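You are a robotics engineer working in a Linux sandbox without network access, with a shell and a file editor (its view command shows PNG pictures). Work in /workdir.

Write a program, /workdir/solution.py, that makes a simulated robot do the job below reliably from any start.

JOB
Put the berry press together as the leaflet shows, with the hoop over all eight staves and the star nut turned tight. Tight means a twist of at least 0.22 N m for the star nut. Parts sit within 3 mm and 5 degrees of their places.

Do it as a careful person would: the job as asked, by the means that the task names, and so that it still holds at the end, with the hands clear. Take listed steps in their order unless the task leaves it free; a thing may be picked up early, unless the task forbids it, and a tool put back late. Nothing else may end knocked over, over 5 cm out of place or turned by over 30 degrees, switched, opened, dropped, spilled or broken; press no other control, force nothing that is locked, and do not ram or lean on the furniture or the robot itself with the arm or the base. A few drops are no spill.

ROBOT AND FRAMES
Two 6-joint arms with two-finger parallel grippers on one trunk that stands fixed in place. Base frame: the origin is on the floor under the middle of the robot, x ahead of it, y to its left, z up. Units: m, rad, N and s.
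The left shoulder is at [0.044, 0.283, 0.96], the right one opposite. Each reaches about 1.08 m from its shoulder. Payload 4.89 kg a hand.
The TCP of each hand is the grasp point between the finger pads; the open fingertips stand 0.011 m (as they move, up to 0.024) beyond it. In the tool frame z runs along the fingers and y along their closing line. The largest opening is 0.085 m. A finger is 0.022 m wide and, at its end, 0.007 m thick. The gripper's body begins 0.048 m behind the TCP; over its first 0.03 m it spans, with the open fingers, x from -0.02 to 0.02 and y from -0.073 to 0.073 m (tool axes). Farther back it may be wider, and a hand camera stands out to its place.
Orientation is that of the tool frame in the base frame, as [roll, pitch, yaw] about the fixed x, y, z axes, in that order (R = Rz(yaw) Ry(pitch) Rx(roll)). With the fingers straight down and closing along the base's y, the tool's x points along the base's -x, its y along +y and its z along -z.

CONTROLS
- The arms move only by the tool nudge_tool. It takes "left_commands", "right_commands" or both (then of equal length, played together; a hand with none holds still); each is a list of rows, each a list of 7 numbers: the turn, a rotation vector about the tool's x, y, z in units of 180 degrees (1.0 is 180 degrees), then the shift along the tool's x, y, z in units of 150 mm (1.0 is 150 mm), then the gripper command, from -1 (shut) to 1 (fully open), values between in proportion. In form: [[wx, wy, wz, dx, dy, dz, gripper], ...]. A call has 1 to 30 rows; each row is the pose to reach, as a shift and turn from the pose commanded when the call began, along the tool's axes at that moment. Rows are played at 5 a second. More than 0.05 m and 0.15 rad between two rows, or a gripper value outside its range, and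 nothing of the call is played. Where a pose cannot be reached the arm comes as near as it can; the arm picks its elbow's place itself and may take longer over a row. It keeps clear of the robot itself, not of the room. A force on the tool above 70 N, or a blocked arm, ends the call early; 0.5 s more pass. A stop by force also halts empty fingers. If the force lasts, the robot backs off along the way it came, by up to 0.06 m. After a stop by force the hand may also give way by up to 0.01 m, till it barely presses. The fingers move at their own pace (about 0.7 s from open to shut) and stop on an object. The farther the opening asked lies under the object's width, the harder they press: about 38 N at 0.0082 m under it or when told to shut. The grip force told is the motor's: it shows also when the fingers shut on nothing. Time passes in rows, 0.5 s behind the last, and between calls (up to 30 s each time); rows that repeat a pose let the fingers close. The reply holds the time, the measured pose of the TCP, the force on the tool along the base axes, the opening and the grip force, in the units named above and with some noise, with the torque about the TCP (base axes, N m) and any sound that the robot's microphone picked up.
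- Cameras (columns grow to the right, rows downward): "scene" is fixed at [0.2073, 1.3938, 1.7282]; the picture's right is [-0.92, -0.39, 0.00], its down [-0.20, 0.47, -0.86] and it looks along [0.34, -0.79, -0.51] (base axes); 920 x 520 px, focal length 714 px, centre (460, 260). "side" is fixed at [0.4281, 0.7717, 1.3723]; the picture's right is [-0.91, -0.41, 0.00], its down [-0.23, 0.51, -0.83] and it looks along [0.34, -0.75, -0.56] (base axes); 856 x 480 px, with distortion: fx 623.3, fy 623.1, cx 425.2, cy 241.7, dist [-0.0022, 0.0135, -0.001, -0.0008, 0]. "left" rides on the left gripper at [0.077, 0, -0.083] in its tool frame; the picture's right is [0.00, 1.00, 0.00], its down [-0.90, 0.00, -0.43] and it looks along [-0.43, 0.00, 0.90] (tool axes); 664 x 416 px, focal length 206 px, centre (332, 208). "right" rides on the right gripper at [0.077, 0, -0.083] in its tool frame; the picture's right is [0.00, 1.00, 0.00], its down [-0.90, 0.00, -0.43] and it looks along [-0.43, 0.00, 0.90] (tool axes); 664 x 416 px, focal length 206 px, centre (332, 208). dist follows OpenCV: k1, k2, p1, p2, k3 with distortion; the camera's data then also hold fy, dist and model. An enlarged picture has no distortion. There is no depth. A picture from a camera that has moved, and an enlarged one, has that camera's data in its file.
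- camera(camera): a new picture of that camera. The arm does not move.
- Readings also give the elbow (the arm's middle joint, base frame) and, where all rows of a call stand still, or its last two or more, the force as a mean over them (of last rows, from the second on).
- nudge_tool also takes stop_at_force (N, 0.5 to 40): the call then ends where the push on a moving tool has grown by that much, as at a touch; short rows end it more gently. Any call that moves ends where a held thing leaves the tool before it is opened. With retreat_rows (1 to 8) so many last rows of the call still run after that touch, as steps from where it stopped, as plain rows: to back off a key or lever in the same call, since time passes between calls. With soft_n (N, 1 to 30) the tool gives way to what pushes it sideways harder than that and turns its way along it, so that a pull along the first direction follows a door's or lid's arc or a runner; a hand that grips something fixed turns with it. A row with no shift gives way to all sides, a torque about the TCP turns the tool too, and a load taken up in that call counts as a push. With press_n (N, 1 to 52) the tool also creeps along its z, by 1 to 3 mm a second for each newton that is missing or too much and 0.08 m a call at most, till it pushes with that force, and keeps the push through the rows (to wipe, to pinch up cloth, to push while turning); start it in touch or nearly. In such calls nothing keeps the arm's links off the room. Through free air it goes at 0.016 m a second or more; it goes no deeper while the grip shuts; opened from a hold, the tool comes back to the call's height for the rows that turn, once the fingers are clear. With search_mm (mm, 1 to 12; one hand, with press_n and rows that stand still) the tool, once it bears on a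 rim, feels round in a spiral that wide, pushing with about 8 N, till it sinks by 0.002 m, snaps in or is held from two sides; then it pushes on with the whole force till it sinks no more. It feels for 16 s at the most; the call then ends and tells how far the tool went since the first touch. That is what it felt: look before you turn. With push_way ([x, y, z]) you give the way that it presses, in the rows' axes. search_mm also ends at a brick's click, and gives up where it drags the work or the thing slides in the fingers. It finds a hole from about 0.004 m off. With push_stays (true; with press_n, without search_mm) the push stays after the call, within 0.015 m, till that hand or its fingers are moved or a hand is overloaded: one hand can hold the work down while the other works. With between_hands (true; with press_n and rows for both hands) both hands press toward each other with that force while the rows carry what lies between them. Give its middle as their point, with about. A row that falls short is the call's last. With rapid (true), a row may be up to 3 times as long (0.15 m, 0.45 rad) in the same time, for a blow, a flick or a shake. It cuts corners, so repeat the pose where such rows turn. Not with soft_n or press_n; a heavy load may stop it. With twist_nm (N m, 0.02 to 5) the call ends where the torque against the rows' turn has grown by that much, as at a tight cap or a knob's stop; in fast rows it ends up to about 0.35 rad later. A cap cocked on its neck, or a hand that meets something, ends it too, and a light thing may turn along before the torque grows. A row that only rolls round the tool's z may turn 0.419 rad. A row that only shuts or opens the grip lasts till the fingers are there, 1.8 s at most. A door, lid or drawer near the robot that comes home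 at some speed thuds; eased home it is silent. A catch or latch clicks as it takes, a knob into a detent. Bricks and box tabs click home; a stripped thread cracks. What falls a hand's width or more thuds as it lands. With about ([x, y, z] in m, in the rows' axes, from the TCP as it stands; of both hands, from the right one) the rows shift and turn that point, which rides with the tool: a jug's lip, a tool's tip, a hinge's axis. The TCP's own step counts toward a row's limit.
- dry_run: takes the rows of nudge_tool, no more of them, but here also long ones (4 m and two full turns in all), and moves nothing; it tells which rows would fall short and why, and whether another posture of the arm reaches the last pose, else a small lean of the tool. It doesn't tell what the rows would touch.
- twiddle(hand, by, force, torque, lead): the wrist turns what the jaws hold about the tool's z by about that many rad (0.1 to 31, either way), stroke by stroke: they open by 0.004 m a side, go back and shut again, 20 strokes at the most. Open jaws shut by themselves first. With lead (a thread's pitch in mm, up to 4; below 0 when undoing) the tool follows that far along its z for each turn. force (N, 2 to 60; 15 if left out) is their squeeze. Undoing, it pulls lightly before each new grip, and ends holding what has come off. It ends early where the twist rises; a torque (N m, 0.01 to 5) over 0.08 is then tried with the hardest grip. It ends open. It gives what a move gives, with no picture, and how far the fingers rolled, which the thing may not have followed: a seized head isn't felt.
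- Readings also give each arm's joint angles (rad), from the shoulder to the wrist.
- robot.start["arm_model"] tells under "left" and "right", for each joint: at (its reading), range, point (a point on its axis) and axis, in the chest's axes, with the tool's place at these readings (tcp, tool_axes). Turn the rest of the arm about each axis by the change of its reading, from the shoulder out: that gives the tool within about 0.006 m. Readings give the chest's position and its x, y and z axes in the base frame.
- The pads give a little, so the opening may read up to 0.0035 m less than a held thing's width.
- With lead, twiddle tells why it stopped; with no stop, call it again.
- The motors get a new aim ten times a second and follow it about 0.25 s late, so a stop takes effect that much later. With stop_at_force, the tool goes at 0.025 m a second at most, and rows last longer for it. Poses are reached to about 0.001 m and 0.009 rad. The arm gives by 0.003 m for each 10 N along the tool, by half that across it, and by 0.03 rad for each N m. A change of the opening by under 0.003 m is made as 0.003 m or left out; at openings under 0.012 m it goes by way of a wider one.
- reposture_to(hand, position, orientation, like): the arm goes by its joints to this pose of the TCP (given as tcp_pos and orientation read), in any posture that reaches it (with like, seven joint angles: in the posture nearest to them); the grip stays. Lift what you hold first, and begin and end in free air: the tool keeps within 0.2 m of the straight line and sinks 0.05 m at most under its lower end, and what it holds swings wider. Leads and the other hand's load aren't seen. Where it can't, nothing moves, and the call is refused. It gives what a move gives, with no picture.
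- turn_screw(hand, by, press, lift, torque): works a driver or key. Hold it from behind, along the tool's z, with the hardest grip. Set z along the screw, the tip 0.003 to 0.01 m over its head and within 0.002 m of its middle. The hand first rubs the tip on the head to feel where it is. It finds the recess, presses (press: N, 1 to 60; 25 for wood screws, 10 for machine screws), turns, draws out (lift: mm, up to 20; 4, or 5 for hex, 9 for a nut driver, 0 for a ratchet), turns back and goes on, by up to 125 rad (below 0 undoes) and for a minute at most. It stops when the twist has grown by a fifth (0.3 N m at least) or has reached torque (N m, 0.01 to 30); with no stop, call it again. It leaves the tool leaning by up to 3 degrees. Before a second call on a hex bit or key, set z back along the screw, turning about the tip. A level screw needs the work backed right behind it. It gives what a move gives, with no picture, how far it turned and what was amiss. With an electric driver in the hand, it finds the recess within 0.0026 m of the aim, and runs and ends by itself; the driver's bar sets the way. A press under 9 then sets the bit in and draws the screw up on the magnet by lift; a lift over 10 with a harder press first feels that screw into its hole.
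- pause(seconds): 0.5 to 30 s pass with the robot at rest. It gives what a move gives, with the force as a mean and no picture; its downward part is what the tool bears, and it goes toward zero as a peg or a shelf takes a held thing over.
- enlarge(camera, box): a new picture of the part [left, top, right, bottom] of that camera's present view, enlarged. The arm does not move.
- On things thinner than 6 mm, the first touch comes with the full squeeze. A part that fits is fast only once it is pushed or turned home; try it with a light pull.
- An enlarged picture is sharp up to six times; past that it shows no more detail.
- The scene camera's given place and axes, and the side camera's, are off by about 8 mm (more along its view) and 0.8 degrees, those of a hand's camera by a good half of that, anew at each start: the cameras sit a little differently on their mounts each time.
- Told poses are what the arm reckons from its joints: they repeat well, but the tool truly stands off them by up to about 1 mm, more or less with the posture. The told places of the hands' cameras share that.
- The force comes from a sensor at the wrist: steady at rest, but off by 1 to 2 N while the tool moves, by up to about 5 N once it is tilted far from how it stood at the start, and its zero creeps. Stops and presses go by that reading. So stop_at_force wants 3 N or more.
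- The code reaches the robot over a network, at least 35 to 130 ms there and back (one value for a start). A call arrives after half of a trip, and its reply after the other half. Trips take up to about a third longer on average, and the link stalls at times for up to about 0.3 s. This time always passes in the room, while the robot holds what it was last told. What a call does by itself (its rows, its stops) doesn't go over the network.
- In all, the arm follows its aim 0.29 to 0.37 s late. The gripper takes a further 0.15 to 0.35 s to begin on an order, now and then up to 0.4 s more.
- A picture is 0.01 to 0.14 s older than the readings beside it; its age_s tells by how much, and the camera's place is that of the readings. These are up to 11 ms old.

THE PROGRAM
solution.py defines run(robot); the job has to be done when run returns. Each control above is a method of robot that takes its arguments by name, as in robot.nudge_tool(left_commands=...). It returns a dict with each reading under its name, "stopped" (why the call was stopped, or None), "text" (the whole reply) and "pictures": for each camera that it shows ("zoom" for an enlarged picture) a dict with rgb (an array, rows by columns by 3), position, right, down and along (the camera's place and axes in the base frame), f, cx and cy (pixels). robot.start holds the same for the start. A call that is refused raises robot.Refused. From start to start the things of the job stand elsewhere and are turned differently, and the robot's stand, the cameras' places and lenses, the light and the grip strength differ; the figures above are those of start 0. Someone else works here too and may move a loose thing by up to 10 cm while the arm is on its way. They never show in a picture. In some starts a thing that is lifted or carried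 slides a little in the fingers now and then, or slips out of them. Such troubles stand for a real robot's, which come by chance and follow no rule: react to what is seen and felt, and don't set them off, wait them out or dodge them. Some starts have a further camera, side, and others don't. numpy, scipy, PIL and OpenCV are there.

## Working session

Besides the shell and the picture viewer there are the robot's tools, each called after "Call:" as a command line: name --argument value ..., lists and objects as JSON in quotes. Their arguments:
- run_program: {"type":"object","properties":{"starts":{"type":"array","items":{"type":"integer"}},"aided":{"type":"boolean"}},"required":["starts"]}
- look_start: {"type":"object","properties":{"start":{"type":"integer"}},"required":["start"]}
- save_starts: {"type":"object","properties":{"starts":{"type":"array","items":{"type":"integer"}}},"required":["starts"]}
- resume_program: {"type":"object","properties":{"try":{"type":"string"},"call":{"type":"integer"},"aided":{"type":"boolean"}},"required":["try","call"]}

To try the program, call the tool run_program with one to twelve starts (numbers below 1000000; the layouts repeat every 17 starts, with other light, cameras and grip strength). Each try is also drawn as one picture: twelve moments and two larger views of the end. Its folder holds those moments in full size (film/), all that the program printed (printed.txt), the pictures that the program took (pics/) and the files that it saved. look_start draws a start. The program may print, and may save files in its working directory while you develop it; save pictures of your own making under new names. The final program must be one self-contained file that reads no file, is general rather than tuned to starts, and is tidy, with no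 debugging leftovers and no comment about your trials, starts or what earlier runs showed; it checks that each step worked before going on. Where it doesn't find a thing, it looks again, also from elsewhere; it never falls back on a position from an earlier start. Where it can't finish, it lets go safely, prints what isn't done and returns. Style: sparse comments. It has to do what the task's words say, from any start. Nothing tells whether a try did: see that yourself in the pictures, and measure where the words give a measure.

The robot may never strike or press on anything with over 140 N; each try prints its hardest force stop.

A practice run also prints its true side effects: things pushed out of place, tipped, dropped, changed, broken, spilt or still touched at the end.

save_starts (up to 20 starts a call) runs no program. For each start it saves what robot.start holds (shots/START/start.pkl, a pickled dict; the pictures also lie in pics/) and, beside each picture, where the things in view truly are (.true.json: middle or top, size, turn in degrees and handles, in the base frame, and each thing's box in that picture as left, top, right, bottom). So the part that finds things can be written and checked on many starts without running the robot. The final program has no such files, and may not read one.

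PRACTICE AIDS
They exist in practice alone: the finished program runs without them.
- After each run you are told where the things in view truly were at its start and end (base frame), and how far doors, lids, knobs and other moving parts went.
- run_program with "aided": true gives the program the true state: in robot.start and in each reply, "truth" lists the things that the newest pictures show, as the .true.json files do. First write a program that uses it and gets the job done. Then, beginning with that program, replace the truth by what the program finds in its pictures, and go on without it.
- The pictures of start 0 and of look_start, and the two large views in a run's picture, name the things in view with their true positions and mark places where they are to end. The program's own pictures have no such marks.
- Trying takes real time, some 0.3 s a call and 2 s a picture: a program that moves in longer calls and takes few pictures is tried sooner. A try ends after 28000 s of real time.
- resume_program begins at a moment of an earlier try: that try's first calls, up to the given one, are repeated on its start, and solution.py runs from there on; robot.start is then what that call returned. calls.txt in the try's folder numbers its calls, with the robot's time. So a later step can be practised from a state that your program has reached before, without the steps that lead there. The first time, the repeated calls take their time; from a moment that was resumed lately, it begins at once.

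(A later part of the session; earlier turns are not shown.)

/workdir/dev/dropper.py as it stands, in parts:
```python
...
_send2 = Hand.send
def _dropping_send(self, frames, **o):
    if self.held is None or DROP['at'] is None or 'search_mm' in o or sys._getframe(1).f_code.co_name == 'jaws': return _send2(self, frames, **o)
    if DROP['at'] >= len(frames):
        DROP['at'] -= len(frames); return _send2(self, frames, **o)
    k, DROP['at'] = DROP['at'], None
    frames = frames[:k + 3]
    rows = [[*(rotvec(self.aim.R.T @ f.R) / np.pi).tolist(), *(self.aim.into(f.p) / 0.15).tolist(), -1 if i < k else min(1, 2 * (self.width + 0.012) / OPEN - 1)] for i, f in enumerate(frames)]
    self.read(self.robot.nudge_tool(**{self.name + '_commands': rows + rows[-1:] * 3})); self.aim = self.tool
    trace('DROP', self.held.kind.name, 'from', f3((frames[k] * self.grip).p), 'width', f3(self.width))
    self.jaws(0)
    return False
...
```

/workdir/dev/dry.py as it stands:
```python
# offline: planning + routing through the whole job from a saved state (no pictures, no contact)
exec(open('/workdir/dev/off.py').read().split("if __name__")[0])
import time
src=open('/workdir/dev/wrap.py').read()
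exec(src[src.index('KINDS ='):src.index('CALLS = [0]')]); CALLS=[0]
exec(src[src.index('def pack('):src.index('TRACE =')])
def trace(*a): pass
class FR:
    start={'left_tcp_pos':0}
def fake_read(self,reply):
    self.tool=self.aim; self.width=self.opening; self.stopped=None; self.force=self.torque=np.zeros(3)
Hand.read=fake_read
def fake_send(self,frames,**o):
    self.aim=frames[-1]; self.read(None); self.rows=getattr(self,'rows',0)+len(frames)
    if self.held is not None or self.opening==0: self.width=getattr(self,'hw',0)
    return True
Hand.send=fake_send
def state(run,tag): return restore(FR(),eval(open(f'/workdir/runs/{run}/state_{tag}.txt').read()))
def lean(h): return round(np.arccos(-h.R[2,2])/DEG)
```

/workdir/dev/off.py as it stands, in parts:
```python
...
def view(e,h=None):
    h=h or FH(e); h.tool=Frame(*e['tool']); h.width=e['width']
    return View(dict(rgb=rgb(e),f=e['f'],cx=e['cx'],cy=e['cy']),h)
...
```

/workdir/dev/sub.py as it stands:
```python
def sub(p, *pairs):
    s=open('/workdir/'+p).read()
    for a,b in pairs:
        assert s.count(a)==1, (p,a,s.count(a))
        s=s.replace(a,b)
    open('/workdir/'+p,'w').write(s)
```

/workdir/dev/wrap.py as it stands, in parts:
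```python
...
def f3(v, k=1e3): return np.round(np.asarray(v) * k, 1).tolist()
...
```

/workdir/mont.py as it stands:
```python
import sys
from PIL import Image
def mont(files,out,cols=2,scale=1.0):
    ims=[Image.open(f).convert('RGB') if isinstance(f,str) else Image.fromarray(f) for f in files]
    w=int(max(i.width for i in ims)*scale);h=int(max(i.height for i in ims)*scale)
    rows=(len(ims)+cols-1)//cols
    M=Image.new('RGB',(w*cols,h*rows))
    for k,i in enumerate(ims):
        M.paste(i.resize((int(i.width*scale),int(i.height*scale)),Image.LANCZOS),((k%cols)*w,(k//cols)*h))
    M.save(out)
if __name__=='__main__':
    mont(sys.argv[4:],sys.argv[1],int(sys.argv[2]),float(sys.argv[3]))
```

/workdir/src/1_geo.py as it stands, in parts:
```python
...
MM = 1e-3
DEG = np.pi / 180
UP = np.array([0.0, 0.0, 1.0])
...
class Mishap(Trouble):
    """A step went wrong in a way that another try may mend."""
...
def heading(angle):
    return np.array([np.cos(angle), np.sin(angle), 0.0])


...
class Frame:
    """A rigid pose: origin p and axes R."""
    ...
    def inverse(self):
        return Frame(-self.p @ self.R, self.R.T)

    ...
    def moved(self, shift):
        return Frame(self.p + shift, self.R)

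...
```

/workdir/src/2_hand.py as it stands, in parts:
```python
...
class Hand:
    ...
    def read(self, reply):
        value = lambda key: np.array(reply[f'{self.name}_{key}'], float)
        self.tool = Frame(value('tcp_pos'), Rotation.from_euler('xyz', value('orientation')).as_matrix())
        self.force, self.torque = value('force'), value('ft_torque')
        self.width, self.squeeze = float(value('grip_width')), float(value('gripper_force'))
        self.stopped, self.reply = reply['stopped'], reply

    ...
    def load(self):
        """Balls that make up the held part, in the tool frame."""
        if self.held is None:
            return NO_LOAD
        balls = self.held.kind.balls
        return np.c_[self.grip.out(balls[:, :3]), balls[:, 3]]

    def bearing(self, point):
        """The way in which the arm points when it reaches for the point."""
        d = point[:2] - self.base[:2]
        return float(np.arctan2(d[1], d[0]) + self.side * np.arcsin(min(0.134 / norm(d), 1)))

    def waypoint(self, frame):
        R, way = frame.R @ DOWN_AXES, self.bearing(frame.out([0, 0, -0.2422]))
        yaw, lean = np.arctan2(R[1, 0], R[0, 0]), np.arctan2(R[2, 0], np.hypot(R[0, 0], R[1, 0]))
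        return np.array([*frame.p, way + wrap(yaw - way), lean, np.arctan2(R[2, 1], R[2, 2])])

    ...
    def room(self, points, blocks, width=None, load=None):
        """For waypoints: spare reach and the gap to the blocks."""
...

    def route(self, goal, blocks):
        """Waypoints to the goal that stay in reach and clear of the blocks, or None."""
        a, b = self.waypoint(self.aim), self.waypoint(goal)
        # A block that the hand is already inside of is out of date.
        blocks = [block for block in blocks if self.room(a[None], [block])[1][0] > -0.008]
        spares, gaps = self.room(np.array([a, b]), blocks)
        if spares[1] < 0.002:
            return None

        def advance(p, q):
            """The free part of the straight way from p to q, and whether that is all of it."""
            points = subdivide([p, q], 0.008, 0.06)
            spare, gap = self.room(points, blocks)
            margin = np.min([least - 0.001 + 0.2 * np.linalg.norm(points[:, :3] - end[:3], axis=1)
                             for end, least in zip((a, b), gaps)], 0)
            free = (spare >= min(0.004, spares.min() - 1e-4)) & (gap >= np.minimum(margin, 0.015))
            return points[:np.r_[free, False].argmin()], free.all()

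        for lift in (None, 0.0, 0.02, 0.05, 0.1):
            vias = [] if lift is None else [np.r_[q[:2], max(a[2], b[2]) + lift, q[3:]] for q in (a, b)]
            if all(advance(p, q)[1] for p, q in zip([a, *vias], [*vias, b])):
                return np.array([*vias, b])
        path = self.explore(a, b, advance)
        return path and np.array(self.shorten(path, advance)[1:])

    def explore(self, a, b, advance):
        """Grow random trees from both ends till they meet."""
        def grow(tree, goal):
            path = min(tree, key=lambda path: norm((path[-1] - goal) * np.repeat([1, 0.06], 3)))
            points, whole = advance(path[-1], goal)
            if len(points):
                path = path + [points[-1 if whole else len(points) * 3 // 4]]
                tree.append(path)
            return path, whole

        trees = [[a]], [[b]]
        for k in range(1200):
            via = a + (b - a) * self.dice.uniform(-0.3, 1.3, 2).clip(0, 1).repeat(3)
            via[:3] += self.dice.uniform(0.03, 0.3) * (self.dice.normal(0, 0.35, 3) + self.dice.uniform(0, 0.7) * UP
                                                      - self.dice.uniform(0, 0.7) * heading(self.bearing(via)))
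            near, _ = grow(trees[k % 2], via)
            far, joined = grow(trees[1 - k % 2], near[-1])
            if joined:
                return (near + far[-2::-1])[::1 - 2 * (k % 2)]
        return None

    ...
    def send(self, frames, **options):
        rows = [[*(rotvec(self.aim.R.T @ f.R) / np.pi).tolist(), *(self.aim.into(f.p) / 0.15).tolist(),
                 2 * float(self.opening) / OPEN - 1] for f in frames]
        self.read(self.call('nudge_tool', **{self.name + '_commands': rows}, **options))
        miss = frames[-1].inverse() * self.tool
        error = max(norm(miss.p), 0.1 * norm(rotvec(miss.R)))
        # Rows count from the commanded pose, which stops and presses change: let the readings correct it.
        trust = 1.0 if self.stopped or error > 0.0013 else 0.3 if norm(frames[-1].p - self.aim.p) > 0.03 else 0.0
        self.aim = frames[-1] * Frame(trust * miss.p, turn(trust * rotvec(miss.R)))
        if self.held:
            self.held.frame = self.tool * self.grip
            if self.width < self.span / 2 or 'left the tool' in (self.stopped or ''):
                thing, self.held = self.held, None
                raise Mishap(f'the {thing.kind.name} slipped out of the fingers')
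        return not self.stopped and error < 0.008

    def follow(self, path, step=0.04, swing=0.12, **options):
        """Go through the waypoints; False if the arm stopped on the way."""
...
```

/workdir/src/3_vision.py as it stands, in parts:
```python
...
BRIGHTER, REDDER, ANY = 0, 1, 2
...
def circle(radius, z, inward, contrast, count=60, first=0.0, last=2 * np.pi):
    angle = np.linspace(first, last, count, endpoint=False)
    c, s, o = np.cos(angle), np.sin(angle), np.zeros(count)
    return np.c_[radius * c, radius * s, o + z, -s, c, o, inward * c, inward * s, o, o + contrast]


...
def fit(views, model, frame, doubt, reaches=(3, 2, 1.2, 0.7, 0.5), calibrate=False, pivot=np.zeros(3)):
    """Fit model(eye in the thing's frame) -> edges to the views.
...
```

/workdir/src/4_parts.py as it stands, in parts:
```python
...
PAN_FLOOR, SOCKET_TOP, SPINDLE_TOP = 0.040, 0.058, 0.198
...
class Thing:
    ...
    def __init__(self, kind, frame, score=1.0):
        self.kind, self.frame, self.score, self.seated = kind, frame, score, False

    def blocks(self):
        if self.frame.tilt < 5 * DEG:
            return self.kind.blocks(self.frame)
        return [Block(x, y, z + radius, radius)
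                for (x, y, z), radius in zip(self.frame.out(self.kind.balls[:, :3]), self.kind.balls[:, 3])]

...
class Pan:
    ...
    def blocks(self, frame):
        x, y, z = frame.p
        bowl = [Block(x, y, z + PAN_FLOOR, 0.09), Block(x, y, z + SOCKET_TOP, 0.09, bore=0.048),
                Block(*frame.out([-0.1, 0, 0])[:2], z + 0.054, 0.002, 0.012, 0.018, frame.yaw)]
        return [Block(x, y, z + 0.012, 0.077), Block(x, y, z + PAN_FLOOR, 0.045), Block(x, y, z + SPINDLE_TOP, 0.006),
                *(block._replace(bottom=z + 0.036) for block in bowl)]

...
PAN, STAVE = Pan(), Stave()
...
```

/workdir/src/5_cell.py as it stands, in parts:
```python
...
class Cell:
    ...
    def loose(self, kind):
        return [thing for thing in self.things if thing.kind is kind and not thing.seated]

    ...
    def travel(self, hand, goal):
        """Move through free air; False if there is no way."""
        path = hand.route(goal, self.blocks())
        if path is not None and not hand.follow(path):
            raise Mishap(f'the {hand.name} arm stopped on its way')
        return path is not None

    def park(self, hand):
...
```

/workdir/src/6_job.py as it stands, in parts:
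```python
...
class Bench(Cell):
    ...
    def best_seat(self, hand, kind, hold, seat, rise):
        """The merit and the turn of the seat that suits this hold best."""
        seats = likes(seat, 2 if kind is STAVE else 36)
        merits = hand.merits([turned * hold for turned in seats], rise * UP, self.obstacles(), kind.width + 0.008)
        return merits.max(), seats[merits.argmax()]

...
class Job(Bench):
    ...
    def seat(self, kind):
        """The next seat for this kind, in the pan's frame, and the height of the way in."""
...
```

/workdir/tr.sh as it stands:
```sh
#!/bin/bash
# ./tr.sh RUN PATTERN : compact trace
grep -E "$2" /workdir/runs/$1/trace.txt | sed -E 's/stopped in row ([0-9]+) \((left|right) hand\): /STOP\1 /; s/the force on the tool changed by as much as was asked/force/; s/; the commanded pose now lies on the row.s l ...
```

Call:
run_program --starts '[0,1,2,3,9,5]'

```text
start 0: the program ran to its end; ended at 689 s after 356 calls; force stops 0; side effects: none; picture: runs/026_start0/film.png
truly, at the start (base frame, m): oak stave middle [0.667, 0.29, 0.79], turned -90.0 degrees; oak stave middle [0.713, 0.29, 0.79], turned -90.0 degrees; oak stave middle [0.759, 0.29, 0.79], turned -90.0 degrees; oak stave middle [0.805, 0.29, 0.79], turned -90.0 degrees; oak stave middle [0.667, 0.22, 0.79], turned -90.0 degrees; oak stave middle [0.713, 0.22, 0.79], turned -90.0 degrees; oak stave middle [0.759, 0.22, 0.79], turned -90.0 degrees; oak stave middle [0.805, 0.22, 0.79], turned -90.0 degrees; drain plate middle [0.584, 0.129, 0.751], turned 10.0 degrees; basket hoop middle [0.857, -0.194, 0.75], turned -98.0 degrees; pressing plate middle [0.903, 0.385, 0.771], turned -136.0 degrees; oak block middle [0.669, -0.128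, 0.75], turned 21.0 degrees; oak block middle [0.665, -0.426, 0.75], turned 178.0 degrees; thrust collar middle [0.764, -0.408, 0.748], turned 79.0 degrees; star nut middle [0.652, -0.251, 0.752], turned -138.0 degrees; press pan middle [0.755, 0.05, 0.839], turned -90.0 degrees
truly, at the end (base frame, m): oak stave middle [0.766, -0.006, 0.825], turned 0.0 degrees; oak stave middle [0.806, 0.089, 0.825], turned -45.0 degrees; oak stave middle [0.822, 0.05, 0.825], turned -90.0 degrees; oak stave middle [0.806, 0.01, 0.825], turned 45.0 degrees; oak stave middle [0.766, 0.106, 0.825], turned 0.0 degrees; oak stave middle [0.726, 0.01, 0.825], turned -45.0 degrees; oak stave middle [0.726, 0.09, 0.825], turned 45.0 degrees; oak stave middle [0.71, 0.05, 0.825], turned -90.0 degrees; drain plate middle [0.766, 0.05, 0.791], turned -7.0 degrees; basket hoop middle [0.766, 0.05, 0.864], turned -81.0 degrees; pressing plate middle [0.765, 0.05, 0.833], turned -160.0 degrees; oak block middle [0.766, 0.05, 0.874], turned 32.0 degrees; oak block middle [0.736, -0.048, 0.75], turned 179.0 degrees; thrust collar middle [0.764, -0.408, 0.748], turned 79.0 degrees; star nut middle [0.652, -0.251, 0.752], turned -138.0 degrees; press pan middle [0.755, 0.05, 0.839], turned -90.0 degrees
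the drain plate slipped out of the fingers; trying again
the hoop slipped out of the fingers; trying again
the pressing plate slipped out of the fingers; trying again
the oak block was no longer where it had been seen; trying again
the oak block slipped out of the fingers; trying again
the right hand cannot get out of the way; trying again
the right hand cannot get out of the way; trying again
the right hand cannot get out of the way; trying again
the right hand cannot get out of the way; trying again
Traceback (most recent call last):
  File "solution.py", line 1841, in run
    c.attempt(step); save_state(c, n)
    ~~~~~~~~~^^^^^^
  File "solution.py", line 1668, in attempt
    raise Trouble('it went wrong too often')
<run_path>.Trouble: it went wrong too often

start 1: the program ran to its end; ended at 278 s after 137 calls; force stops 0; side effects: none; picture: runs/026_start1/film.png
truly, at the start (base frame, m): oak stave middle [0.617, 0.29, 0.79], turned -90.0 degrees; oak stave middle [0.663, 0.29, 0.79], turned -90.0 degrees; oak stave middle [0.709, 0.29, 0.79], turned -90.0 degrees; oak stave middle [0.755, 0.29, 0.79], turned -90.0 degrees; oak stave middle [0.617, 0.22, 0.79], turned -90.0 degrees; oak stave middle [0.663, 0.22, 0.79], turned -90.0 degrees; oak stave middle [0.709, 0.22, 0.79], turned -90.0 degrees; oak stave middle [0.755, 0.22, 0.79], turned -90.0 degrees; drain plate middle [0.668, 0.477, 0.751], turned -107.0 degrees; basket hoop middle [0.731, -0.212, 0.75], turned -17.0 degrees; pressing plate middle [0.928, 0.319, 0.771], turned -71.0 degrees; oak block middle [0.558, -0.292, 0.75], turned 95.0 degrees; oak block middle [0.541, -0.102, 0.75], turned 96.0 degrees; thrust collar middle [0.619, -0.37, 0.748], turned -83.0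 degrees; star nut middle [0.69, -0.4, 0.752], turned -104.0 degrees; press pan middle [0.705, 0.05, 0.839], turned -90.0 degrees
truly, at the end (base frame, m): oak stave middle [0.617, 0.29, 0.79], turned -90.0 degrees; oak stave middle [0.663, 0.289, 0.79], turned -90.0 degrees; oak stave middle [0.709, 0.29, 0.79], turned -90.0 degrees; oak stave middle [0.755, 0.29, 0.79], turned -90.0 degrees; oak stave middle [0.617, 0.22, 0.79], turned -90.0 degrees; oak stave middle [0.663, 0.22, 0.79], turned -90.0 degrees; oak stave middle [0.709, 0.22, 0.79], turned -90.0 degrees; oak stave middle [0.755, 0.22, 0.79], turned -90.0 degrees; drain plate middle [0.705, 0.422, 0.751], turned -55.0 degrees; basket hoop middle [0.731, -0.212, 0.75], turned -17.0 degrees; pressing plate middle [0.928, 0.319, 0.771], turned -71.0 degrees; oak block middle [0.558, -0.292, 0.75], turned 95.0 degrees; oak block middle [0.541, -0.102, 0.75], turned 96.0 degrees; thrust collar middle [0.619, -0.37, 0.748], turned -83.0 degrees; star nut middle [0.69, -0.4, 0.752], turned -104.0 degrees
the drain plate slipped out of the fingers; trying again
the drain plate was no longer where it had been seen; trying again
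the drain plate was no longer where it had been seen; trying again
the drain plate was no longer where it had been seen; trying again
Traceback (most recent call last):
  File "solution.py", line 1665, in attempt
    return step()
  File "solution.py", line 1531, in set_part
    raise Trouble(f'no hand can bring the {kind.name} to its place')
<run_path>.Trouble: no hand can bring the drain plate to its place

start 2: the program ran to its end; ended at 1060 s after 492 calls; force stops 0; side effects: none; picture: runs/026_start2/film.png
truly, at the start (base frame, m): oak stave middle [0.767, 0.24, 0.79], turned -90.0 degrees; oak stave middle [0.813, 0.24, 0.79], turned -90.0 degrees; oak stave middle [0.859, 0.24, 0.79], turned -90.0 degrees; oak stave middle [0.905, 0.24, 0.79], turned -90.0 degrees; oak stave middle [0.767, 0.17, 0.79], turned -90.0 degrees; oak stave middle [0.813, 0.17, 0.79], turned -90.0 degrees; oak stave middle [0.859, 0.17, 0.79], turned -90.0 degrees; oak stave middle [0.905, 0.17, 0.79], turned -90.0 degrees; drain plate middle [0.762, 0.36, 0.751], turned -178.0 degrees; basket hoop middle [0.918, -0.192, 0.75], turned -108.0 degrees; pressing plate middle [1.027, 0.342, 0.771], turned -79.0 degrees; oak block middle [0.749, -0.371, 0.75], turned 75.0 degrees; oak block middle [0.709, -0.248, 0.75], turned 42.0 degrees; thrust collar middle [0.992, -0.328, 0.748], turned 134.0 degrees; star nut middle [0.719, -0.15, 0.752], turned 132.0 degrees
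truly, at the end (base frame, m): oak stave middle [0.866, -0.057, 0.825], turned 0.0 degrees; oak stave middle [0.905, 0.039, 0.825], turned -45.0 degrees; oak stave middle [0.866, 0.055, 0.825], turned 0.0 degrees; oak stave middle [0.826, -0.039, 0.825], turned -45.0 degrees; oak stave middle [0.906, -0.04, 0.825], turned -135.0 degrees; oak stave middle [0.922, 0.0, 0.825], turned -90.0 degrees; oak stave middle [0.827, 0.039, 0.825], turned 45.0 degrees; oak stave middle [0.81, 0.0, 0.825], turned -90.0 degrees; drain plate middle [0.866, 0.001, 0.791], turned 152.0 degrees; basket hoop middle [0.866, -0.003, 0.864], turned -23.0 degrees; pressing plate middle [0.866, 0.0, 0.833], turned -88.0 degrees; oak block middle [0.866, 0.001, 0.894], turned 97.0 degrees; oak block middle [0.866, 0.0, 0.874], turned 64.0 degrees; thrust collar middle [0.882, -0.025, 0.82], turned -134.0 degrees; star nut middle [0.719, -0.15, 0.752], turned 132.0 degrees
there was no way to the pan; trying again
the hoop slipped out of the fingers; trying again
the pressing plate slipped out of the fingers; trying again
the oak block slipped out of the fingers; trying again
the thrust collar slipped out of the fingers; trying again
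Traceback (most recent call last):
  File "solution.py", line 1793, in _traced_search
    t = _search(self, *a)
  File "solution.py", line 1213, in search
    raise Trouble(f'the {kind.name} was not found')
<run_path>.Trouble: the thrust collar was not found

start 3: the program ran to its end; ended at 602 s after 325 calls; force stops 0; side effects: none; picture: runs/026_start3/film.png
truly, at the start (base frame, m): oak stave middle [0.567, 0.39, 0.79], turned -90.0 degrees; oak stave middle [0.613, 0.39, 0.79], turned -90.0 degrees; oak stave middle [0.659, 0.39, 0.79], turned -90.0 degrees; oak stave middle [0.705, 0.39, 0.79], turned -90.0 degrees; oak stave middle [0.567, 0.32, 0.79], turned -90.0 degrees; oak stave middle [0.613, 0.32, 0.79], turned -90.0 degrees; oak stave middle [0.659, 0.32, 0.79], turned -90.0 degrees; oak stave middle [0.705, 0.32, 0.79], turned -90.0 degrees; drain plate middle [0.539, 0.524, 0.751], turned -37.0 degrees; basket hoop middle [0.698, -0.096, 0.75], turned 145.0 degrees; pressing plate middle [0.706, 0.583, 0.771], turned 18.0 degrees; oak block middle [0.481, -0.17, 0.75], turned -97.0 degrees; oak block middle [0.522, -0.357, 0.75], turned 127.0 degrees; thrust collar middle [0.679, -0.232, 0.748], turned -93.0 degrees; star nut middle [0.682, -0.328, 0.752], turned 71.0 degrees; press pan middle [0.655, 0.15, 0.839], turned -90.0 degrees
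truly, at the end (base frame, m): oak stave middle [0.706, 0.19, 0.825], turned -45.0 degrees; oak stave middle [0.666, 0.094, 0.825], turned 0.0 degrees; oak stave middle [0.722, 0.15, 0.825], turned -90.0 degrees; oak stave middle [0.706, 0.11, 0.825], turned 45.0 degrees; oak stave middle [0.626, 0.11, 0.825], turned 135.0 degrees; oak stave middle [0.666, 0.206, 0.825], turned -180.0 degrees; oak stave middle [0.61, 0.15, 0.825], turned -90.0 degrees; oak stave middle [0.626, 0.19, 0.825], turned 45.0 degrees; drain plate middle [0.665, 0.15, 0.791], turned -94.0 degrees; basket hoop middle [0.666, 0.15, 0.864], turned 177.0 degrees; pressing plate middle [0.665, 0.15, 0.833], turned -22.0 degrees; oak block middle [0.665, 0.15, 0.874], turned -76.0 degrees; oak block middle [0.615, -0.036, 0.75], turned 177.0 degrees; thrust collar middle [0.679, -0.232, 0.748], turned -93.0 degrees; star nut middle [0.682, -0.328, 0.752], turned 71.0 degrees; press pan middle [0.655, 0.15, 0.839], turned -90.0 degrees
the drain plate slipped out of the fingers; trying again
the hoop slipped out of the fingers; trying again
the oak block slipped out of the fingers; trying again
the right hand cannot get out of the way; trying again
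the right hand cannot get out of the way; trying again
the right hand cannot get out of the way; trying again
the right hand cannot get out of the way; trying again
the right hand cannot get out of the way; trying again
Traceback (most recent call last):
  File "solution.py", line 1841, in run
    c.attempt(step); save_state(c, n)
    ~~~~~~~~~^^^^^^
  File "solution.py", line 1668, in attempt
    raise Trouble('it went wrong too often')
<run_path>.Trouble: it went wrong too often

start 9: the program ran to its end; ended at 517 s after 279 calls; force stops 0; side effects: none; picture: runs/026_start9/film.png
truly, at the start (base frame, m): oak stave middle [0.467, 0.19, 0.79], turned -90.0 degrees; oak stave middle [0.513, 0.19, 0.79], turned -90.0 degrees; oak stave middle [0.559, 0.19, 0.79], turned -90.0 degrees; oak stave middle [0.605, 0.19, 0.79], turned -90.0 degrees; oak stave middle [0.467, 0.12, 0.79], turned -90.0 degrees; oak stave middle [0.513, 0.12, 0.79], turned -90.0 degrees; oak stave middle [0.559, 0.12, 0.79], turned -90.0 degrees; oak stave middle [0.605, 0.12, 0.79], turned -90.0 degrees; drain plate middle [0.468, 0.389, 0.751], turned -51.0 degrees; basket hoop middle [0.51, -0.251, 0.75], turned -107.0 degrees; pressing plate middle [0.681, 0.277, 0.771], turned -96.0 degrees; oak block middle [0.376, -0.417, 0.75], turned 34.0 degrees; oak block middle [0.372, -0.243, 0.75], turned -34.0 degrees; thrust collar middle [0.458, -0.417, 0.748], turned -73.0 degrees; star nut middle [0.641, -0.388, 0.752], turned 90.0 degrees; press pan middle [0.555, -0.05, 0.839], turned -90.0 degrees
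truly, at the end (base frame, m): oak stave middle [0.621, -0.05, 0.825], turned -90.0 degrees; oak stave middle [0.606, -0.09, 0.825], turned 45.0 degrees; oak stave middle [0.605, -0.011, 0.825], turned -45.0 degrees; oak stave middle [0.566, -0.106, 0.825], turned 0.0 degrees; oak stave middle [0.566, 0.005, 0.825], turned 0.0 degrees; oak stave middle [0.526, -0.09, 0.825], turned -45.0 degrees; oak stave middle [0.527, -0.011, 0.825], turned 45.0 degrees; oak stave middle [0.51, -0.05, 0.825], turned -90.0 degrees; drain plate middle [0.567, -0.05, 0.791], turned -143.0 degrees; basket hoop middle [0.565, -0.054, 0.864], turned -113.0 degrees; pressing plate middle [0.671, 0.049, 0.768], turned -15.0 degrees; oak block middle [0.376, -0.417, 0.75], turned 34.0 degrees; oak block middle [0.372, -0.243, 0.75], turned -34.0 degrees; thrust collar middle [0.458, -0.417, 0.748], turned -73.0 degrees; star nut middle [0.641, -0.388, 0.752], turned 90.0 degrees; press pan middle [0.555, -0.05, 0.839], turned -90.0 degrees
the drain plate slipped out of the fingers; trying again
the hoop slipped out of the fingers; trying again
the pressing plate slipped out of the fingers; trying again
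the left hand cannot get out of the way; trying again
the left hand cannot get out of the way; trying again
the left hand cannot get out of the way; trying again
the left hand cannot get out of the way; trying again
the left hand cannot get out of the way; trying again
Traceback (most recent call last):
  File "solution.py", line 1841, in run
    c.attempt(step); save_state(c, n)
    ~~~~~~~~~^^^^^^
  File "solution.py", line 1668, in attempt
    raise Trouble('it went wrong too often')
<run_path>.Trouble: it went wrong too often

start 5: the program ran to its end; ended at 941 s after 413 calls; force stops 0; side effects: none; picture: runs/026_start5/film.png
truly, at the start (base frame, m): oak stave middle [0.667, 0.29, 0.79], turned -90.0 degrees; oak stave middle [0.713, 0.29, 0.79], turned -90.0 degrees; oak stave middle [0.759, 0.29, 0.79], turned -90.0 degrees; oak stave middle [0.805, 0.29, 0.79], turned -90.0 degrees; oak stave middle [0.667, 0.22, 0.79], turned -90.0 degrees; oak stave middle [0.713, 0.22, 0.79], turned -90.0 degrees; oak stave middle [0.759, 0.22, 0.79], turned -90.0 degrees; oak stave middle [0.805, 0.22, 0.79], turned -90.0 degrees; drain plate middle [0.825, 0.486, 0.751], turned 64.0 degrees; basket hoop middle [0.87, -0.143, 0.75], turned 96.0 degrees; pressing plate middle [0.952, 0.25, 0.771], turned 84.0 degrees; oak block middle [0.658, -0.105, 0.75], turned -17.0 degrees; oak block middle [0.615, -0.433, 0.75], turned 111.0 degrees; thrust collar middle [0.834, -0.274, 0.748], turned 114.0 degrees; star nut middle [0.663, -0.321, 0.752], turned -4.0 degrees; press pan middle [0.755, 0.05, 0.839], turned -90.0 degrees
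truly, at the end (base frame, m): oak stave middle [0.805, 0.01, 0.825], turned 45.0 degrees; oak stave middle [0.766, -0.006, 0.825], turned 0.0 degrees; oak stave middle [0.805, 0.09, 0.825], turned -45.0 degrees; oak stave middle [0.822, 0.05, 0.825], turned -90.0 degrees; oak stave middle [0.766, 0.106, 0.825], turned 0.0 degrees; oak stave middle [0.726, 0.01, 0.825], turned -45.0 degrees; oak stave middle [0.726, 0.09, 0.825], turned 45.0 degrees; oak stave middle [0.71, 0.05, 0.825], turned -90.0 degrees; drain plate middle [0.766, 0.05, 0.791], turned -42.0 degrees; basket hoop middle [0.86, -0.082, 0.75], turned -32.0 degrees; pressing plate middle [0.952, 0.25, 0.771], turned 84.0 degrees; oak block middle [0.658, -0.105, 0.75], turned -17.0 degrees; oak block middle [0.615, -0.433, 0.75], turned 111.0 degrees; thrust collar middle [0.834, -0.274, 0.748], turned 114.0 degrees; star nut middle [0.663, -0.321, 0.752], turned -4.0 degrees
the drain plate slipped out of the fingers; trying again
the oak stave was no longer where it had been seen; trying again
the hoop slipped out of the fingers; trying again
the fingers missed the hoop; trying again
the fingers missed the hoop; trying again
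the fingers missed the hoop; trying again
the fingers missed the hoop; trying again
the fingers missed the hoop; trying again
Traceback (most recent call last):
  File "solution.py", line 1841, in run
    c.attempt(step); save_state(c, n)
    ~~~~~~~~~^^^^^^
  File "solution.py", line 1668, in attempt
    raise Trouble('it went wrong too often')
<run_path>.Trouble: it went wrong too often
```

```bash
cd /workdir; for s in 0 3 9 1 2 5; do echo == $s; grep -E "FOUND|RESCUE|DROP" runs/026_start$s/trace.txt | sed -E 's/ +/ /g; s/, /,/g; s/ width.*//; s/\.[0-9]//g' | tr '\n' ';'; echo; done; for s in 0 3 9; do ./tr.sh 026_start$s " t [0-9]" 200 | tail -4 | sed 's/_dropping_send//' | cut -c1-170; done
```

```text
== 0
DROP drain plate from [765,49,951]; FOUND drain plate [765,50,791] tilt 0 pic 29;DROP hoop from [765,49,941]; FOUND hoop [766,52,862] tilt 1 pic 75;DROP pressing plate from [903,385,768]; FOUND pressing plate [903,385,770] tilt 0 pic 91; FOUND oak block [624,-474,750] tilt 1 pic 113;DROP oak block from [695,-211,971];
== 3
DROP drain plate from [539,524,810]; FOUND drain plate [539,524,750] tilt 0 pic 29;DROP hoop from [666,150,941]; FOUND hoop [668,152,863] tilt 1 pic 80;DROP oak block from [605,-67,971];
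== 9
DROP drain plate from [516,184,970]; FOUND drain plate [471,385,751] tilt 0 pic 29; FOUND hoop [528,-223,749] tilt 0 pic 77;DROP pressing plate from [604,58,970];
== 1
DROP drain plate from [685,321,971]; FOUND drain plate [704,421,768] tilt 1 pic 29; FOUND drain plate [704,421,768] tilt 0 pic 39; FOUND drain plate [704,421,768] tilt 1 pic 49; FOUND drain plate [704,421,750] tilt 179 pic 59; RESCUE stand_up 1 False; RESCUE push_out 2 False;
== 2
 FOUND oak stave [835,-309,785] tilt 0 pic 43;DROP hoop from [865,1,971]; FOUND hoop [875,11,865] tilt 15 pic 83; RESCUE stand_up 1 True; FOUND hoop [863,429,750] tilt 0 pic 90;DROP pressing plate from [995,275,971]; FOUND pressing plate [990,272,770] tilt 0 pic 107;DROP oak block from [866,-0,939]; FOUND oak block [865,-0,873] tilt 1 pic 125;DROP thrust collar from [879,-36,970];
== 5
DROP drain plate from [783,168,971]; FOUND drain plate [783,172,755] tilt 152 pic 29; RESCUE stand_up 1 True; FOUND drain plate [610,422,751] tilt 0 pic 36; FOUND oak stave [807,221,789] tilt 5 pic 78;DROP hoop from [818,-46,970]; FOUND hoop [872,-105,752] tilt 179 pic 94; FOUND hoop [875,-98,752] tilt 178 pic 103; FOUND hoop [867,-99,751] tilt 0 pic 112; FOUND hoop [862,-90,752] tilt 179 pic 122; FOUND hoop [869,-80,752] tilt 179 pic 131;
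351 r take/ t 675.9 n 3 at [619.1,-472.2,790.7] err [-0.0,-0.1,0.1] [-0.09,0.02,0.04] F [2.2,-1.0,1.9] T [0.2,0.35,0.05] w 68.4 
352 r take/ t 678.0 n 7 at [619.1,-472.4,765.5] err [-0.0,-0.3,-0.1] [-0.09,0.02,0.04] F [2.1,-0.3,1.4] T [0.09,0.31,0.0] w 68.4 {'saf': 8} 
353 r jaws/ t 680.3 n 5 at [619.1,-472.5,765.6] err [-0.0,-0.4,0.0] [-0.09,0.02,0.04] F [2.2,-0.1,1.5] T [0.06,0.33,-0.02] w 48.8 
354 r lift/ t 682.0 n 5 at [619.1,-472.4,796.0] err [-0.0,-0.3,0.4] [-0.09,0.02,0.04] F [1.8,-0.3,1.3] T [0.12,0.26,-0.02] w 48.8 
320 r take/ t 588.1 n 3 at [516.9,-354.0,790.4] err [-0.5,0.4,-0.2] [-0.32,0.09,-0.19] F [-0.1,0.9,1.0] T [-0.09,0.1,-0.04] w 68.4 
321 r take/ t 590.2 n 7 at [517.5,-353.9,765.7] err [0.1,0.5,0.1] [-0.32,0.09,-0.19] F [-0.1,0.8,0.5] T [-0.12,0.05,-0.03] w 68.4 {'saf': 8} 
322 r jaws/ t 592.5 n 5 at [517.1,-354.4,765.9] err [-0.3,0.0,0.3] [-0.11,-0.03,-0.16] F [-0.4,1.0,0.4] T [-0.14,0.03,-0.05] w 49.6 
323 r lift/ t 594.1 n 5 at [517.2,-354.6,795.7] err [-0.2,-0.2,0.1] [-0.11,-0.03,-0.16] F [-0.2,0.8,0.2] T [-0.12,0.06,-0.07] w 49.6 
274 l take/ t 504.1 n 3 at [675.0,276.3,830.7] err [0.4,0.2,-0.2] [-0.18,-0.08,-0.31] F [-0.1,0.5,-0.4] T [-0.06,0.01,-0.02] w 45.9 
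275 l take/ t 506.1 n 7 at [674.9,276.4,805.3] err [0.3,0.3,-0.6] [-0.18,-0.02,-0.31] F [0.0,0.4,-0.5] T [-0.07,0.02,0.0] w 45.9 {'saf': 8} 
276 l jaws/ t 508.3 n 5 at [674.9,276.5,805.3] err [0.3,0.4,-0.6] [-0.18,-0.02,-0.31] F [0.4,0.1,-0.2] T [0.01,0.0,0.0] w 27.5 
277 l lift/ t 510.0 n 5 at [674.9,276.5,835.5] err [0.3,0.4,-0.4] [-0.18,-0.02,-0.31] F [0.1,0.5,-2.9] T [-0.06,0.05,-0.04] w 27.5 
```

```bash
cd /workdir && grep -n -m1 "put_down" runs/026_start2/trace.txt | cut -c1-50; n=$(grep -n -m1 "put_down" runs/026_start2/trace.txt | cut -d: -f1); sed -n "$((n-11)),$((n+1))p" runs/026_start2/trace.txt | sed -E 's/ +/ /g; s/, /,/g; s/_dropping_send//; s/ err .*//' | cut -c1-120; grep -E "^STEP" runs/026_start2/trace.txt | head -3;  python3 dev/off.py 026_start5 "[92,93,94]" 3 0.9 no
```

```text
84:83 r put_down/_dropping_send t 173.3 n 22 at [8
73 r jaws/ t 146.6 n 5 at [901.4,-44.0,873.0]
74 r insert/ t 147.9 n 3 at [901.2,-43.8,901.1]
 fit confirm [27] q 0.92 at [905.9,-40.6,779.1] moved [-0.0,-0.0,-0.7] [0.01,0.04,0.02]
STEP 3 fitting the oak stave
76 r pick/ t 152.3 n 15 at [813.5,164.4,884.4]
 fit pick [28] q 0.86 at [813.6,171.1,744.0] moved [0.7,-0.1,-0.5] [0.0,0.0,-0.1]
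78 r take/ t 153.8 n 3 at [814.7,163.7,864.1]
79 r take/ t 156.0 n 7 at [813.6,164.4,837.5]
80 r jaws/ t 158.4 n 5 at [813.7,164.4,837.5]
81 r lift/ t 160.1 n 5 at [813.6,164.6,867.1]
82 r lift/ t 168.1 n 5 at [813.5,164.7,897.3]
83 r put_down/ t 173.3 n 22 at [828.4,-309.6,863.4]
 fit measure_held [29] q 1.00 at [834.5,-310.0,769.8] moved [0.4,-0.7,-0.0] [-0.36,0.2,0.0]
STEP 0 finding the parts
STEP 1 fitting the drain plate
STEP 2 fitting the oak stave
```

View /tmp/m.png

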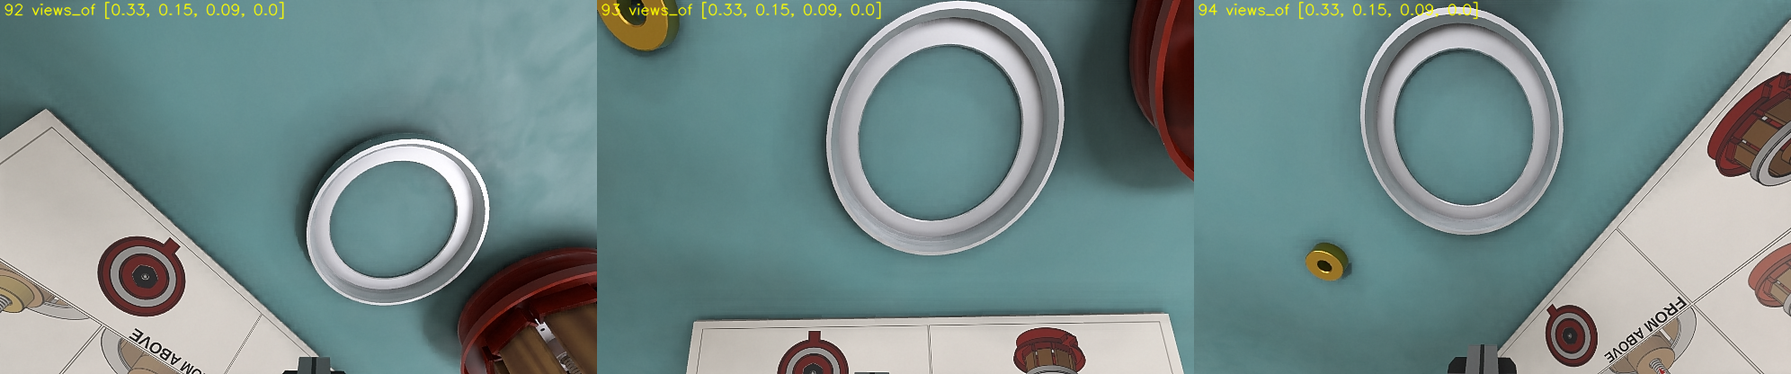

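```bash
cd /workdir && cat > /tmp/a3.py <<'E'
__name__='x'
exec(open('/workdir/dev/dry.py').read())
c=state('026_start2','2'); seat,mouth=c.seat(STAVE); rise=SOCKET_TOP+.013-seat.p[2]
plan=c.plan(c.loose(STAVE),c.pan.frame*seat,rise); hand,thing=plan.hand,plan.thing
thing.frame=plan.frame; hand.held,hand.grip=thing,plan.hold.inverse(); hand.width=.008; hand.opening=0
hand.aim=(plan.frame*plan.hold).moved(.03*UP)
m,s=c.best_seat(hand,STAVE,plan.hold,c.pan.frame*seat,rise)
print(hand.name,'merit',round(m,2),'start',np.round(hand.waypoint(hand.aim),2))
for off in (.01,0):
    goal=s.moved(rise*UP)*hand.grip.inverse(); goal=goal.moved(off*(c.pan.frame*seat).R[:,0])
    print('goal',np.round(hand.waypoint(goal),2),[f3(v) for v in hand.room(np.array([hand.waypoint(hand.aim),hand.waypoint(goal)]),c.blocks())])
    res=[]
    for seed in range(8):
        hand.dice=np.random.default_rng(seed); t=time.time(); p=hand.route(goal,c.blocks()); res.append((None if p is None else len(p),round(time.time()-t,1)))
    print(res)
E
python3 /tmp/a3.py
```

```text
right merit 2.3 start [0.81 0.16 0.87 1.58 0.52 0.  ]
goal [ 0.93 -0.01  0.9   1.57  0.52  0.  ] [[34.1, -6.2], [10.0, 13.0]]
[(None, 0.0), (None, 0.0), (None, 0.0), (None, 0.0), (None, 0.0), (None, 0.0), (None, 0.0), (None, 0.0)]
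goal [ 0.92 -0.01  0.9   1.57  0.52  0.  ] [[34.1, 3.2], [10.0, 7.7]]
[(None, 7.0), (None, 7.1), (None, 6.6), (None, 6.5), (None, 6.2), (None, 6.5), (None, 6.8), (None, 6.8)]
```

```bash
cd /workdir && ls /tmp/d2.py dev/ && cat /tmp/d2.py; python3 - <<'E'
exec(open('dev/sub.py').read())
sub('src/2_hand.py',
("""            via[:3] += self.dice.uniform(0.03, 0.3) * (self.dice.normal(0, 0.35, 3) + self.dice.uniform(0, 0.7) * UP
                                                      - self.dice.uniform(0, 0.7) * heading(self.bearing(via)))
""","""            ways_back = np.array([UP, -heading(self.bearing(via)), -heading(via[3])])
            via[:3] += self.dice.uniform(0.03, 0.3) * (self.dice.normal(0, 0.3, 3) + self.dice.random(3) ** 2 @ ways_back)
"""))
E
python3 /tmp/a3.py | tail -1
```

```text
/tmp/d2.py

dev/:
dropper.py
dry.py
ev_proto.py
moves.py
off.py
refind.py
rescue2.py
rescue_off.py
solution_022.py
sub.py
summ.py
t_a.py
t_b.py
t_c.py
t_data.py
t_full.py
t_survey.py
wrap.py
exec(open('/workdir/dev/dry.py').read())
for run in sys.argv[1:]:
  j=state(run,0); out=[]
  steps = [(DRAIN, None)] + [(STAVE, k) for k in (7, 0, 1, 6, 2, 5, 3, 4)] + [(k, None) for k in (HOOP, PLATE, BLOCK, BLOCK, COLLAR, NUT)]
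  for kind,socket in steps:
    t0=time.time()
    if kind is STAVE:
        seat = upright([0, 0, 0], socket * np.pi / 4) * Frame([SOCKET_RADIUS, 0, PAN_FLOOR]); clear, aside = SOCKET_TOP, 0.01 * (j.pan.frame * seat).R[:, 0]
    else:
        seat = Frame((PAN_FLOOR + STAVE.height - 0.017 if kind is HOOP else j.stack_height()) * UP); clear, aside = SPINDLE_TOP, 0*UP
    rise=clear+.013-seat.p[2]
    if not j.loose(kind): out.append('?'); continue
    p=j.plan(j.loose(kind)[:8 if kind is STAVE else 1], j.pan.frame*seat, rise); h=p.hand
    p.thing.frame=p.frame; h.opening=h.width=kind.width+kind.play
    ok1=j.go(h,(p.frame*p.hold).moved(.045*UP))
    h.held,h.grip=p.thing,p.hold.inverse(); h.opening=0; h.width=h.hw=kind.width; h.aim=(p.frame*p.hold).moved(.03*UP)
    s=j.best_seat(h,kind,p.hold,j.pan.frame*seat,rise)[1]
    path=h.route((s*p.hold).moved(rise*UP+aside),j.blocks())
    out.append(f"{kind.name[:2] if socket is None else socket}{h.name[0]}{'' if ok1 else '!'}:"+('NONE' if path is None else f'{len(path)},{(path[:,2].max()-.74)*100:.0f}')+(f'({time.time()-t0:.0f}s)' if time.time()-t0>2 else ''))
    h.aim=(s*p.hold).moved(rise*UP); h.held=None; h.opening=h.width=kind.width+.008; p.thing.frame=s; p.thing.seated=True
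  print(run,' '.join(out))
[(None, 6.0), (None, 6.4), (None, 5.9), (None, 6.4), (None, 6.3), (None, 6.5), (None, 6.4), (None, 6.6)]
```

```bash
cd /workdir && cp src/2_hand.py /tmp/h.py && sed -i 's/np.minimum(margin, 0.015))/np.minimum(margin, 0.006))/' src/2_hand.py && python3 /tmp/a3.py | tail -1; cp /tmp/h.py src/2_hand.py; grep -E "insert.* t " runs/022_start104/trace.txt 2>/dev/null | head -1; for r in runs/017_start2 runs/017_start19 runs/019_start36; do sed -n '/STEP 3/,/STEP 4/p' $r/trace.txt | grep -E "pick|insert" | sed -E 's/ +/ /g; s/, /,/g; s/ err .*//' | head -4 | cut -c1-100; done
```

```text
[(6, 1.3), (3, 0.3), (5, 0.3), (6, 0.5), (3, 0.7), (6, 2.0), (4, 0.4), (7, 0.7)]
93 l set_part/pick t 177.6 n 10 at [766.9,248.5,884.2]
 fit pick [32] q 0.90 at [766.9,240.9,745.6] moved [0.1,0.0,0.1] [0.0,0.0,0.25]
95 l set_part/pick t 178.9 n 2 at [767.1,248.4,864.5]
96 l set_part/pick t 181.1 n 7 at [766.9,248.2,839.7]
93 l set_part/pick t 179.4 n 10 at [767.5,246.8,883.5]
 fit pick [32] q 0.92 at [767.0,239.7,744.8] moved [0.2,-0.0,-0.2] [0.0,0.0,0.07]
95 l set_part/pick t 180.8 n 3 at [767.4,246.5,863.9]
96 l set_part/pick t 182.9 n 7 at [767.3,246.6,838.4]
76 r pick/park t 145.5 n 20 at [419.5,-558.4,1119.3]
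77 l set_part/pick t 151.0 n 24 at [859.5,248.0,883.0]
 fit pick [28] q 0.91 at [858.9,239.5,744.9] moved [0.1,0.0,0.1] [0.0,0.0,0.18]
79 l pick/take t 152.2 n 2 at [860.0,246.8,863.7]
```

```bash
cd /workdir && python3 - <<'E'
exec(open('dev/sub.py').read())
sub('src/2_hand.py',
("""            ways_back = np.array([UP, -heading(self.bearing(via)), -heading(via[3])])
            via[:3] += self.dice.uniform(0.03, 0.3) * (self.dice.normal(0, 0.3, 3) + self.dice.random(3) ** 2 @ ways_back)
""","""            via[:3] += self.dice.uniform(0.03, 0.3) * (self.dice.normal(0, 0.35, 3) + self.dice.uniform(0, 0.7) * UP
                                                      - self.dice.uniform(0, 0.7) * heading(self.bearing(via)))
"""),
("    def route(self, goal, blocks):","    def route(self, goal, blocks, berth):"),
("[1][0] > -0.008]","[1][0] > -0.006]"),
("np.minimum(margin, 0.015))","np.minimum(margin, berth))"),
("""                thing, self.held = self.held, None
                raise Mishap(f'the {thing.kind.name} slipped out of the fingers')""",
"""                thing, self.held = self.held, None
                thing.lost = True
                raise Mishap(f'the {thing.kind.name} slipped out of the fingers')"""))
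sub('src/5_cell.py',
("""        \"\"\"Move through free air; False if there is no way.\"\"\"
        path = hand.route(goal, self.blocks())
        if path is not None and not hand.follow(path):
            raise Mishap(f'the {hand.name} arm stopped on its way')
        return path is not None
""","""        \"\"\"Move through free air, slowly where it is narrow; False if there is no way.\"\"\"
        for berth, step, swing in ((0.015, 0.04, 0.12), (0.006, 0.01, 0.04)):
            path = hand.route(goal, self.blocks(), berth)
            if path is not None:
                if not hand.follow(path, step, swing):
                    raise Mishap(f'the {hand.name} arm stopped on its way')
                return True
        return False
"""))
sub('src/4_parts.py',
("""        self.kind, self.frame, self.score, self.seated = kind, frame, score, False

    def blocks(self):
""","""        self.kind, self.frame, self.score = kind, frame, score
        self.seated = self.lost = False

    def blocks(self):
        if self.lost:
            return []
"""))
E
cat > /tmp/a4.py <<'E'
exec(open('/workdir/dev/off.py').read().split("if __name__")[0])
L=load('026_start5'); views=[view(L[n]) for n in (92,93,94)]
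f=max(L[93]['fits'],key=lambda f:f['q']); F=Frame(*f['out']); print(f['q'],f3(F.p),F.tilt/DEG)
st=eval(open('/workdir/runs/026_start5/state_0.txt').read()); table=st['things'][0][1][0][2]
F=Frame([*F.p[:2],table+.02],np.diag([1,-1,-1.]))
def m(r,z): return lambda eye: circle(r,z,1,ANY,120)
F,q=fit(views,m(.0688,0),F,[.003,.003,0,0,0,0],(3,2,1)); print(f3(F.p),q)
for z in (0,.017):
  print(z,[(r,round(fit(views,m(r*MM,z),F,[1e-5,1e-5,0,0,0,0],(.5,))[1],2)) for r in ([64,64.5,65,65.5,66,66.5,67,67.5,68,68.5,69,69.5] if z==0 else [49.5,50,50.5,51,51.5,64,65,66])])
E
python3 /tmp/a4.py
```

```text
0.6027131782945736 [872.4, -106.1, 762.2] 178.52617713033146
[872.1, -105.7, 760.3] 0.447887323943662
0 [(64, 0.15), (64.5, 0.12), (65, 0.22), (65.5, 0.22), (66, 0.45), (66.5, 0.55), (67, 0.56), (67.5, 0.32), (68, 0.08), (68.5, 0.21), (69, 0.55), (69.5, 0.67)]
0.017 [(49.5, 0.36), (50, 0.05), (50.5, 0.3), (51, 0.82), (51.5, 0.67), (64, 0.42), (65, 0.19), (66, 0.22)]
```

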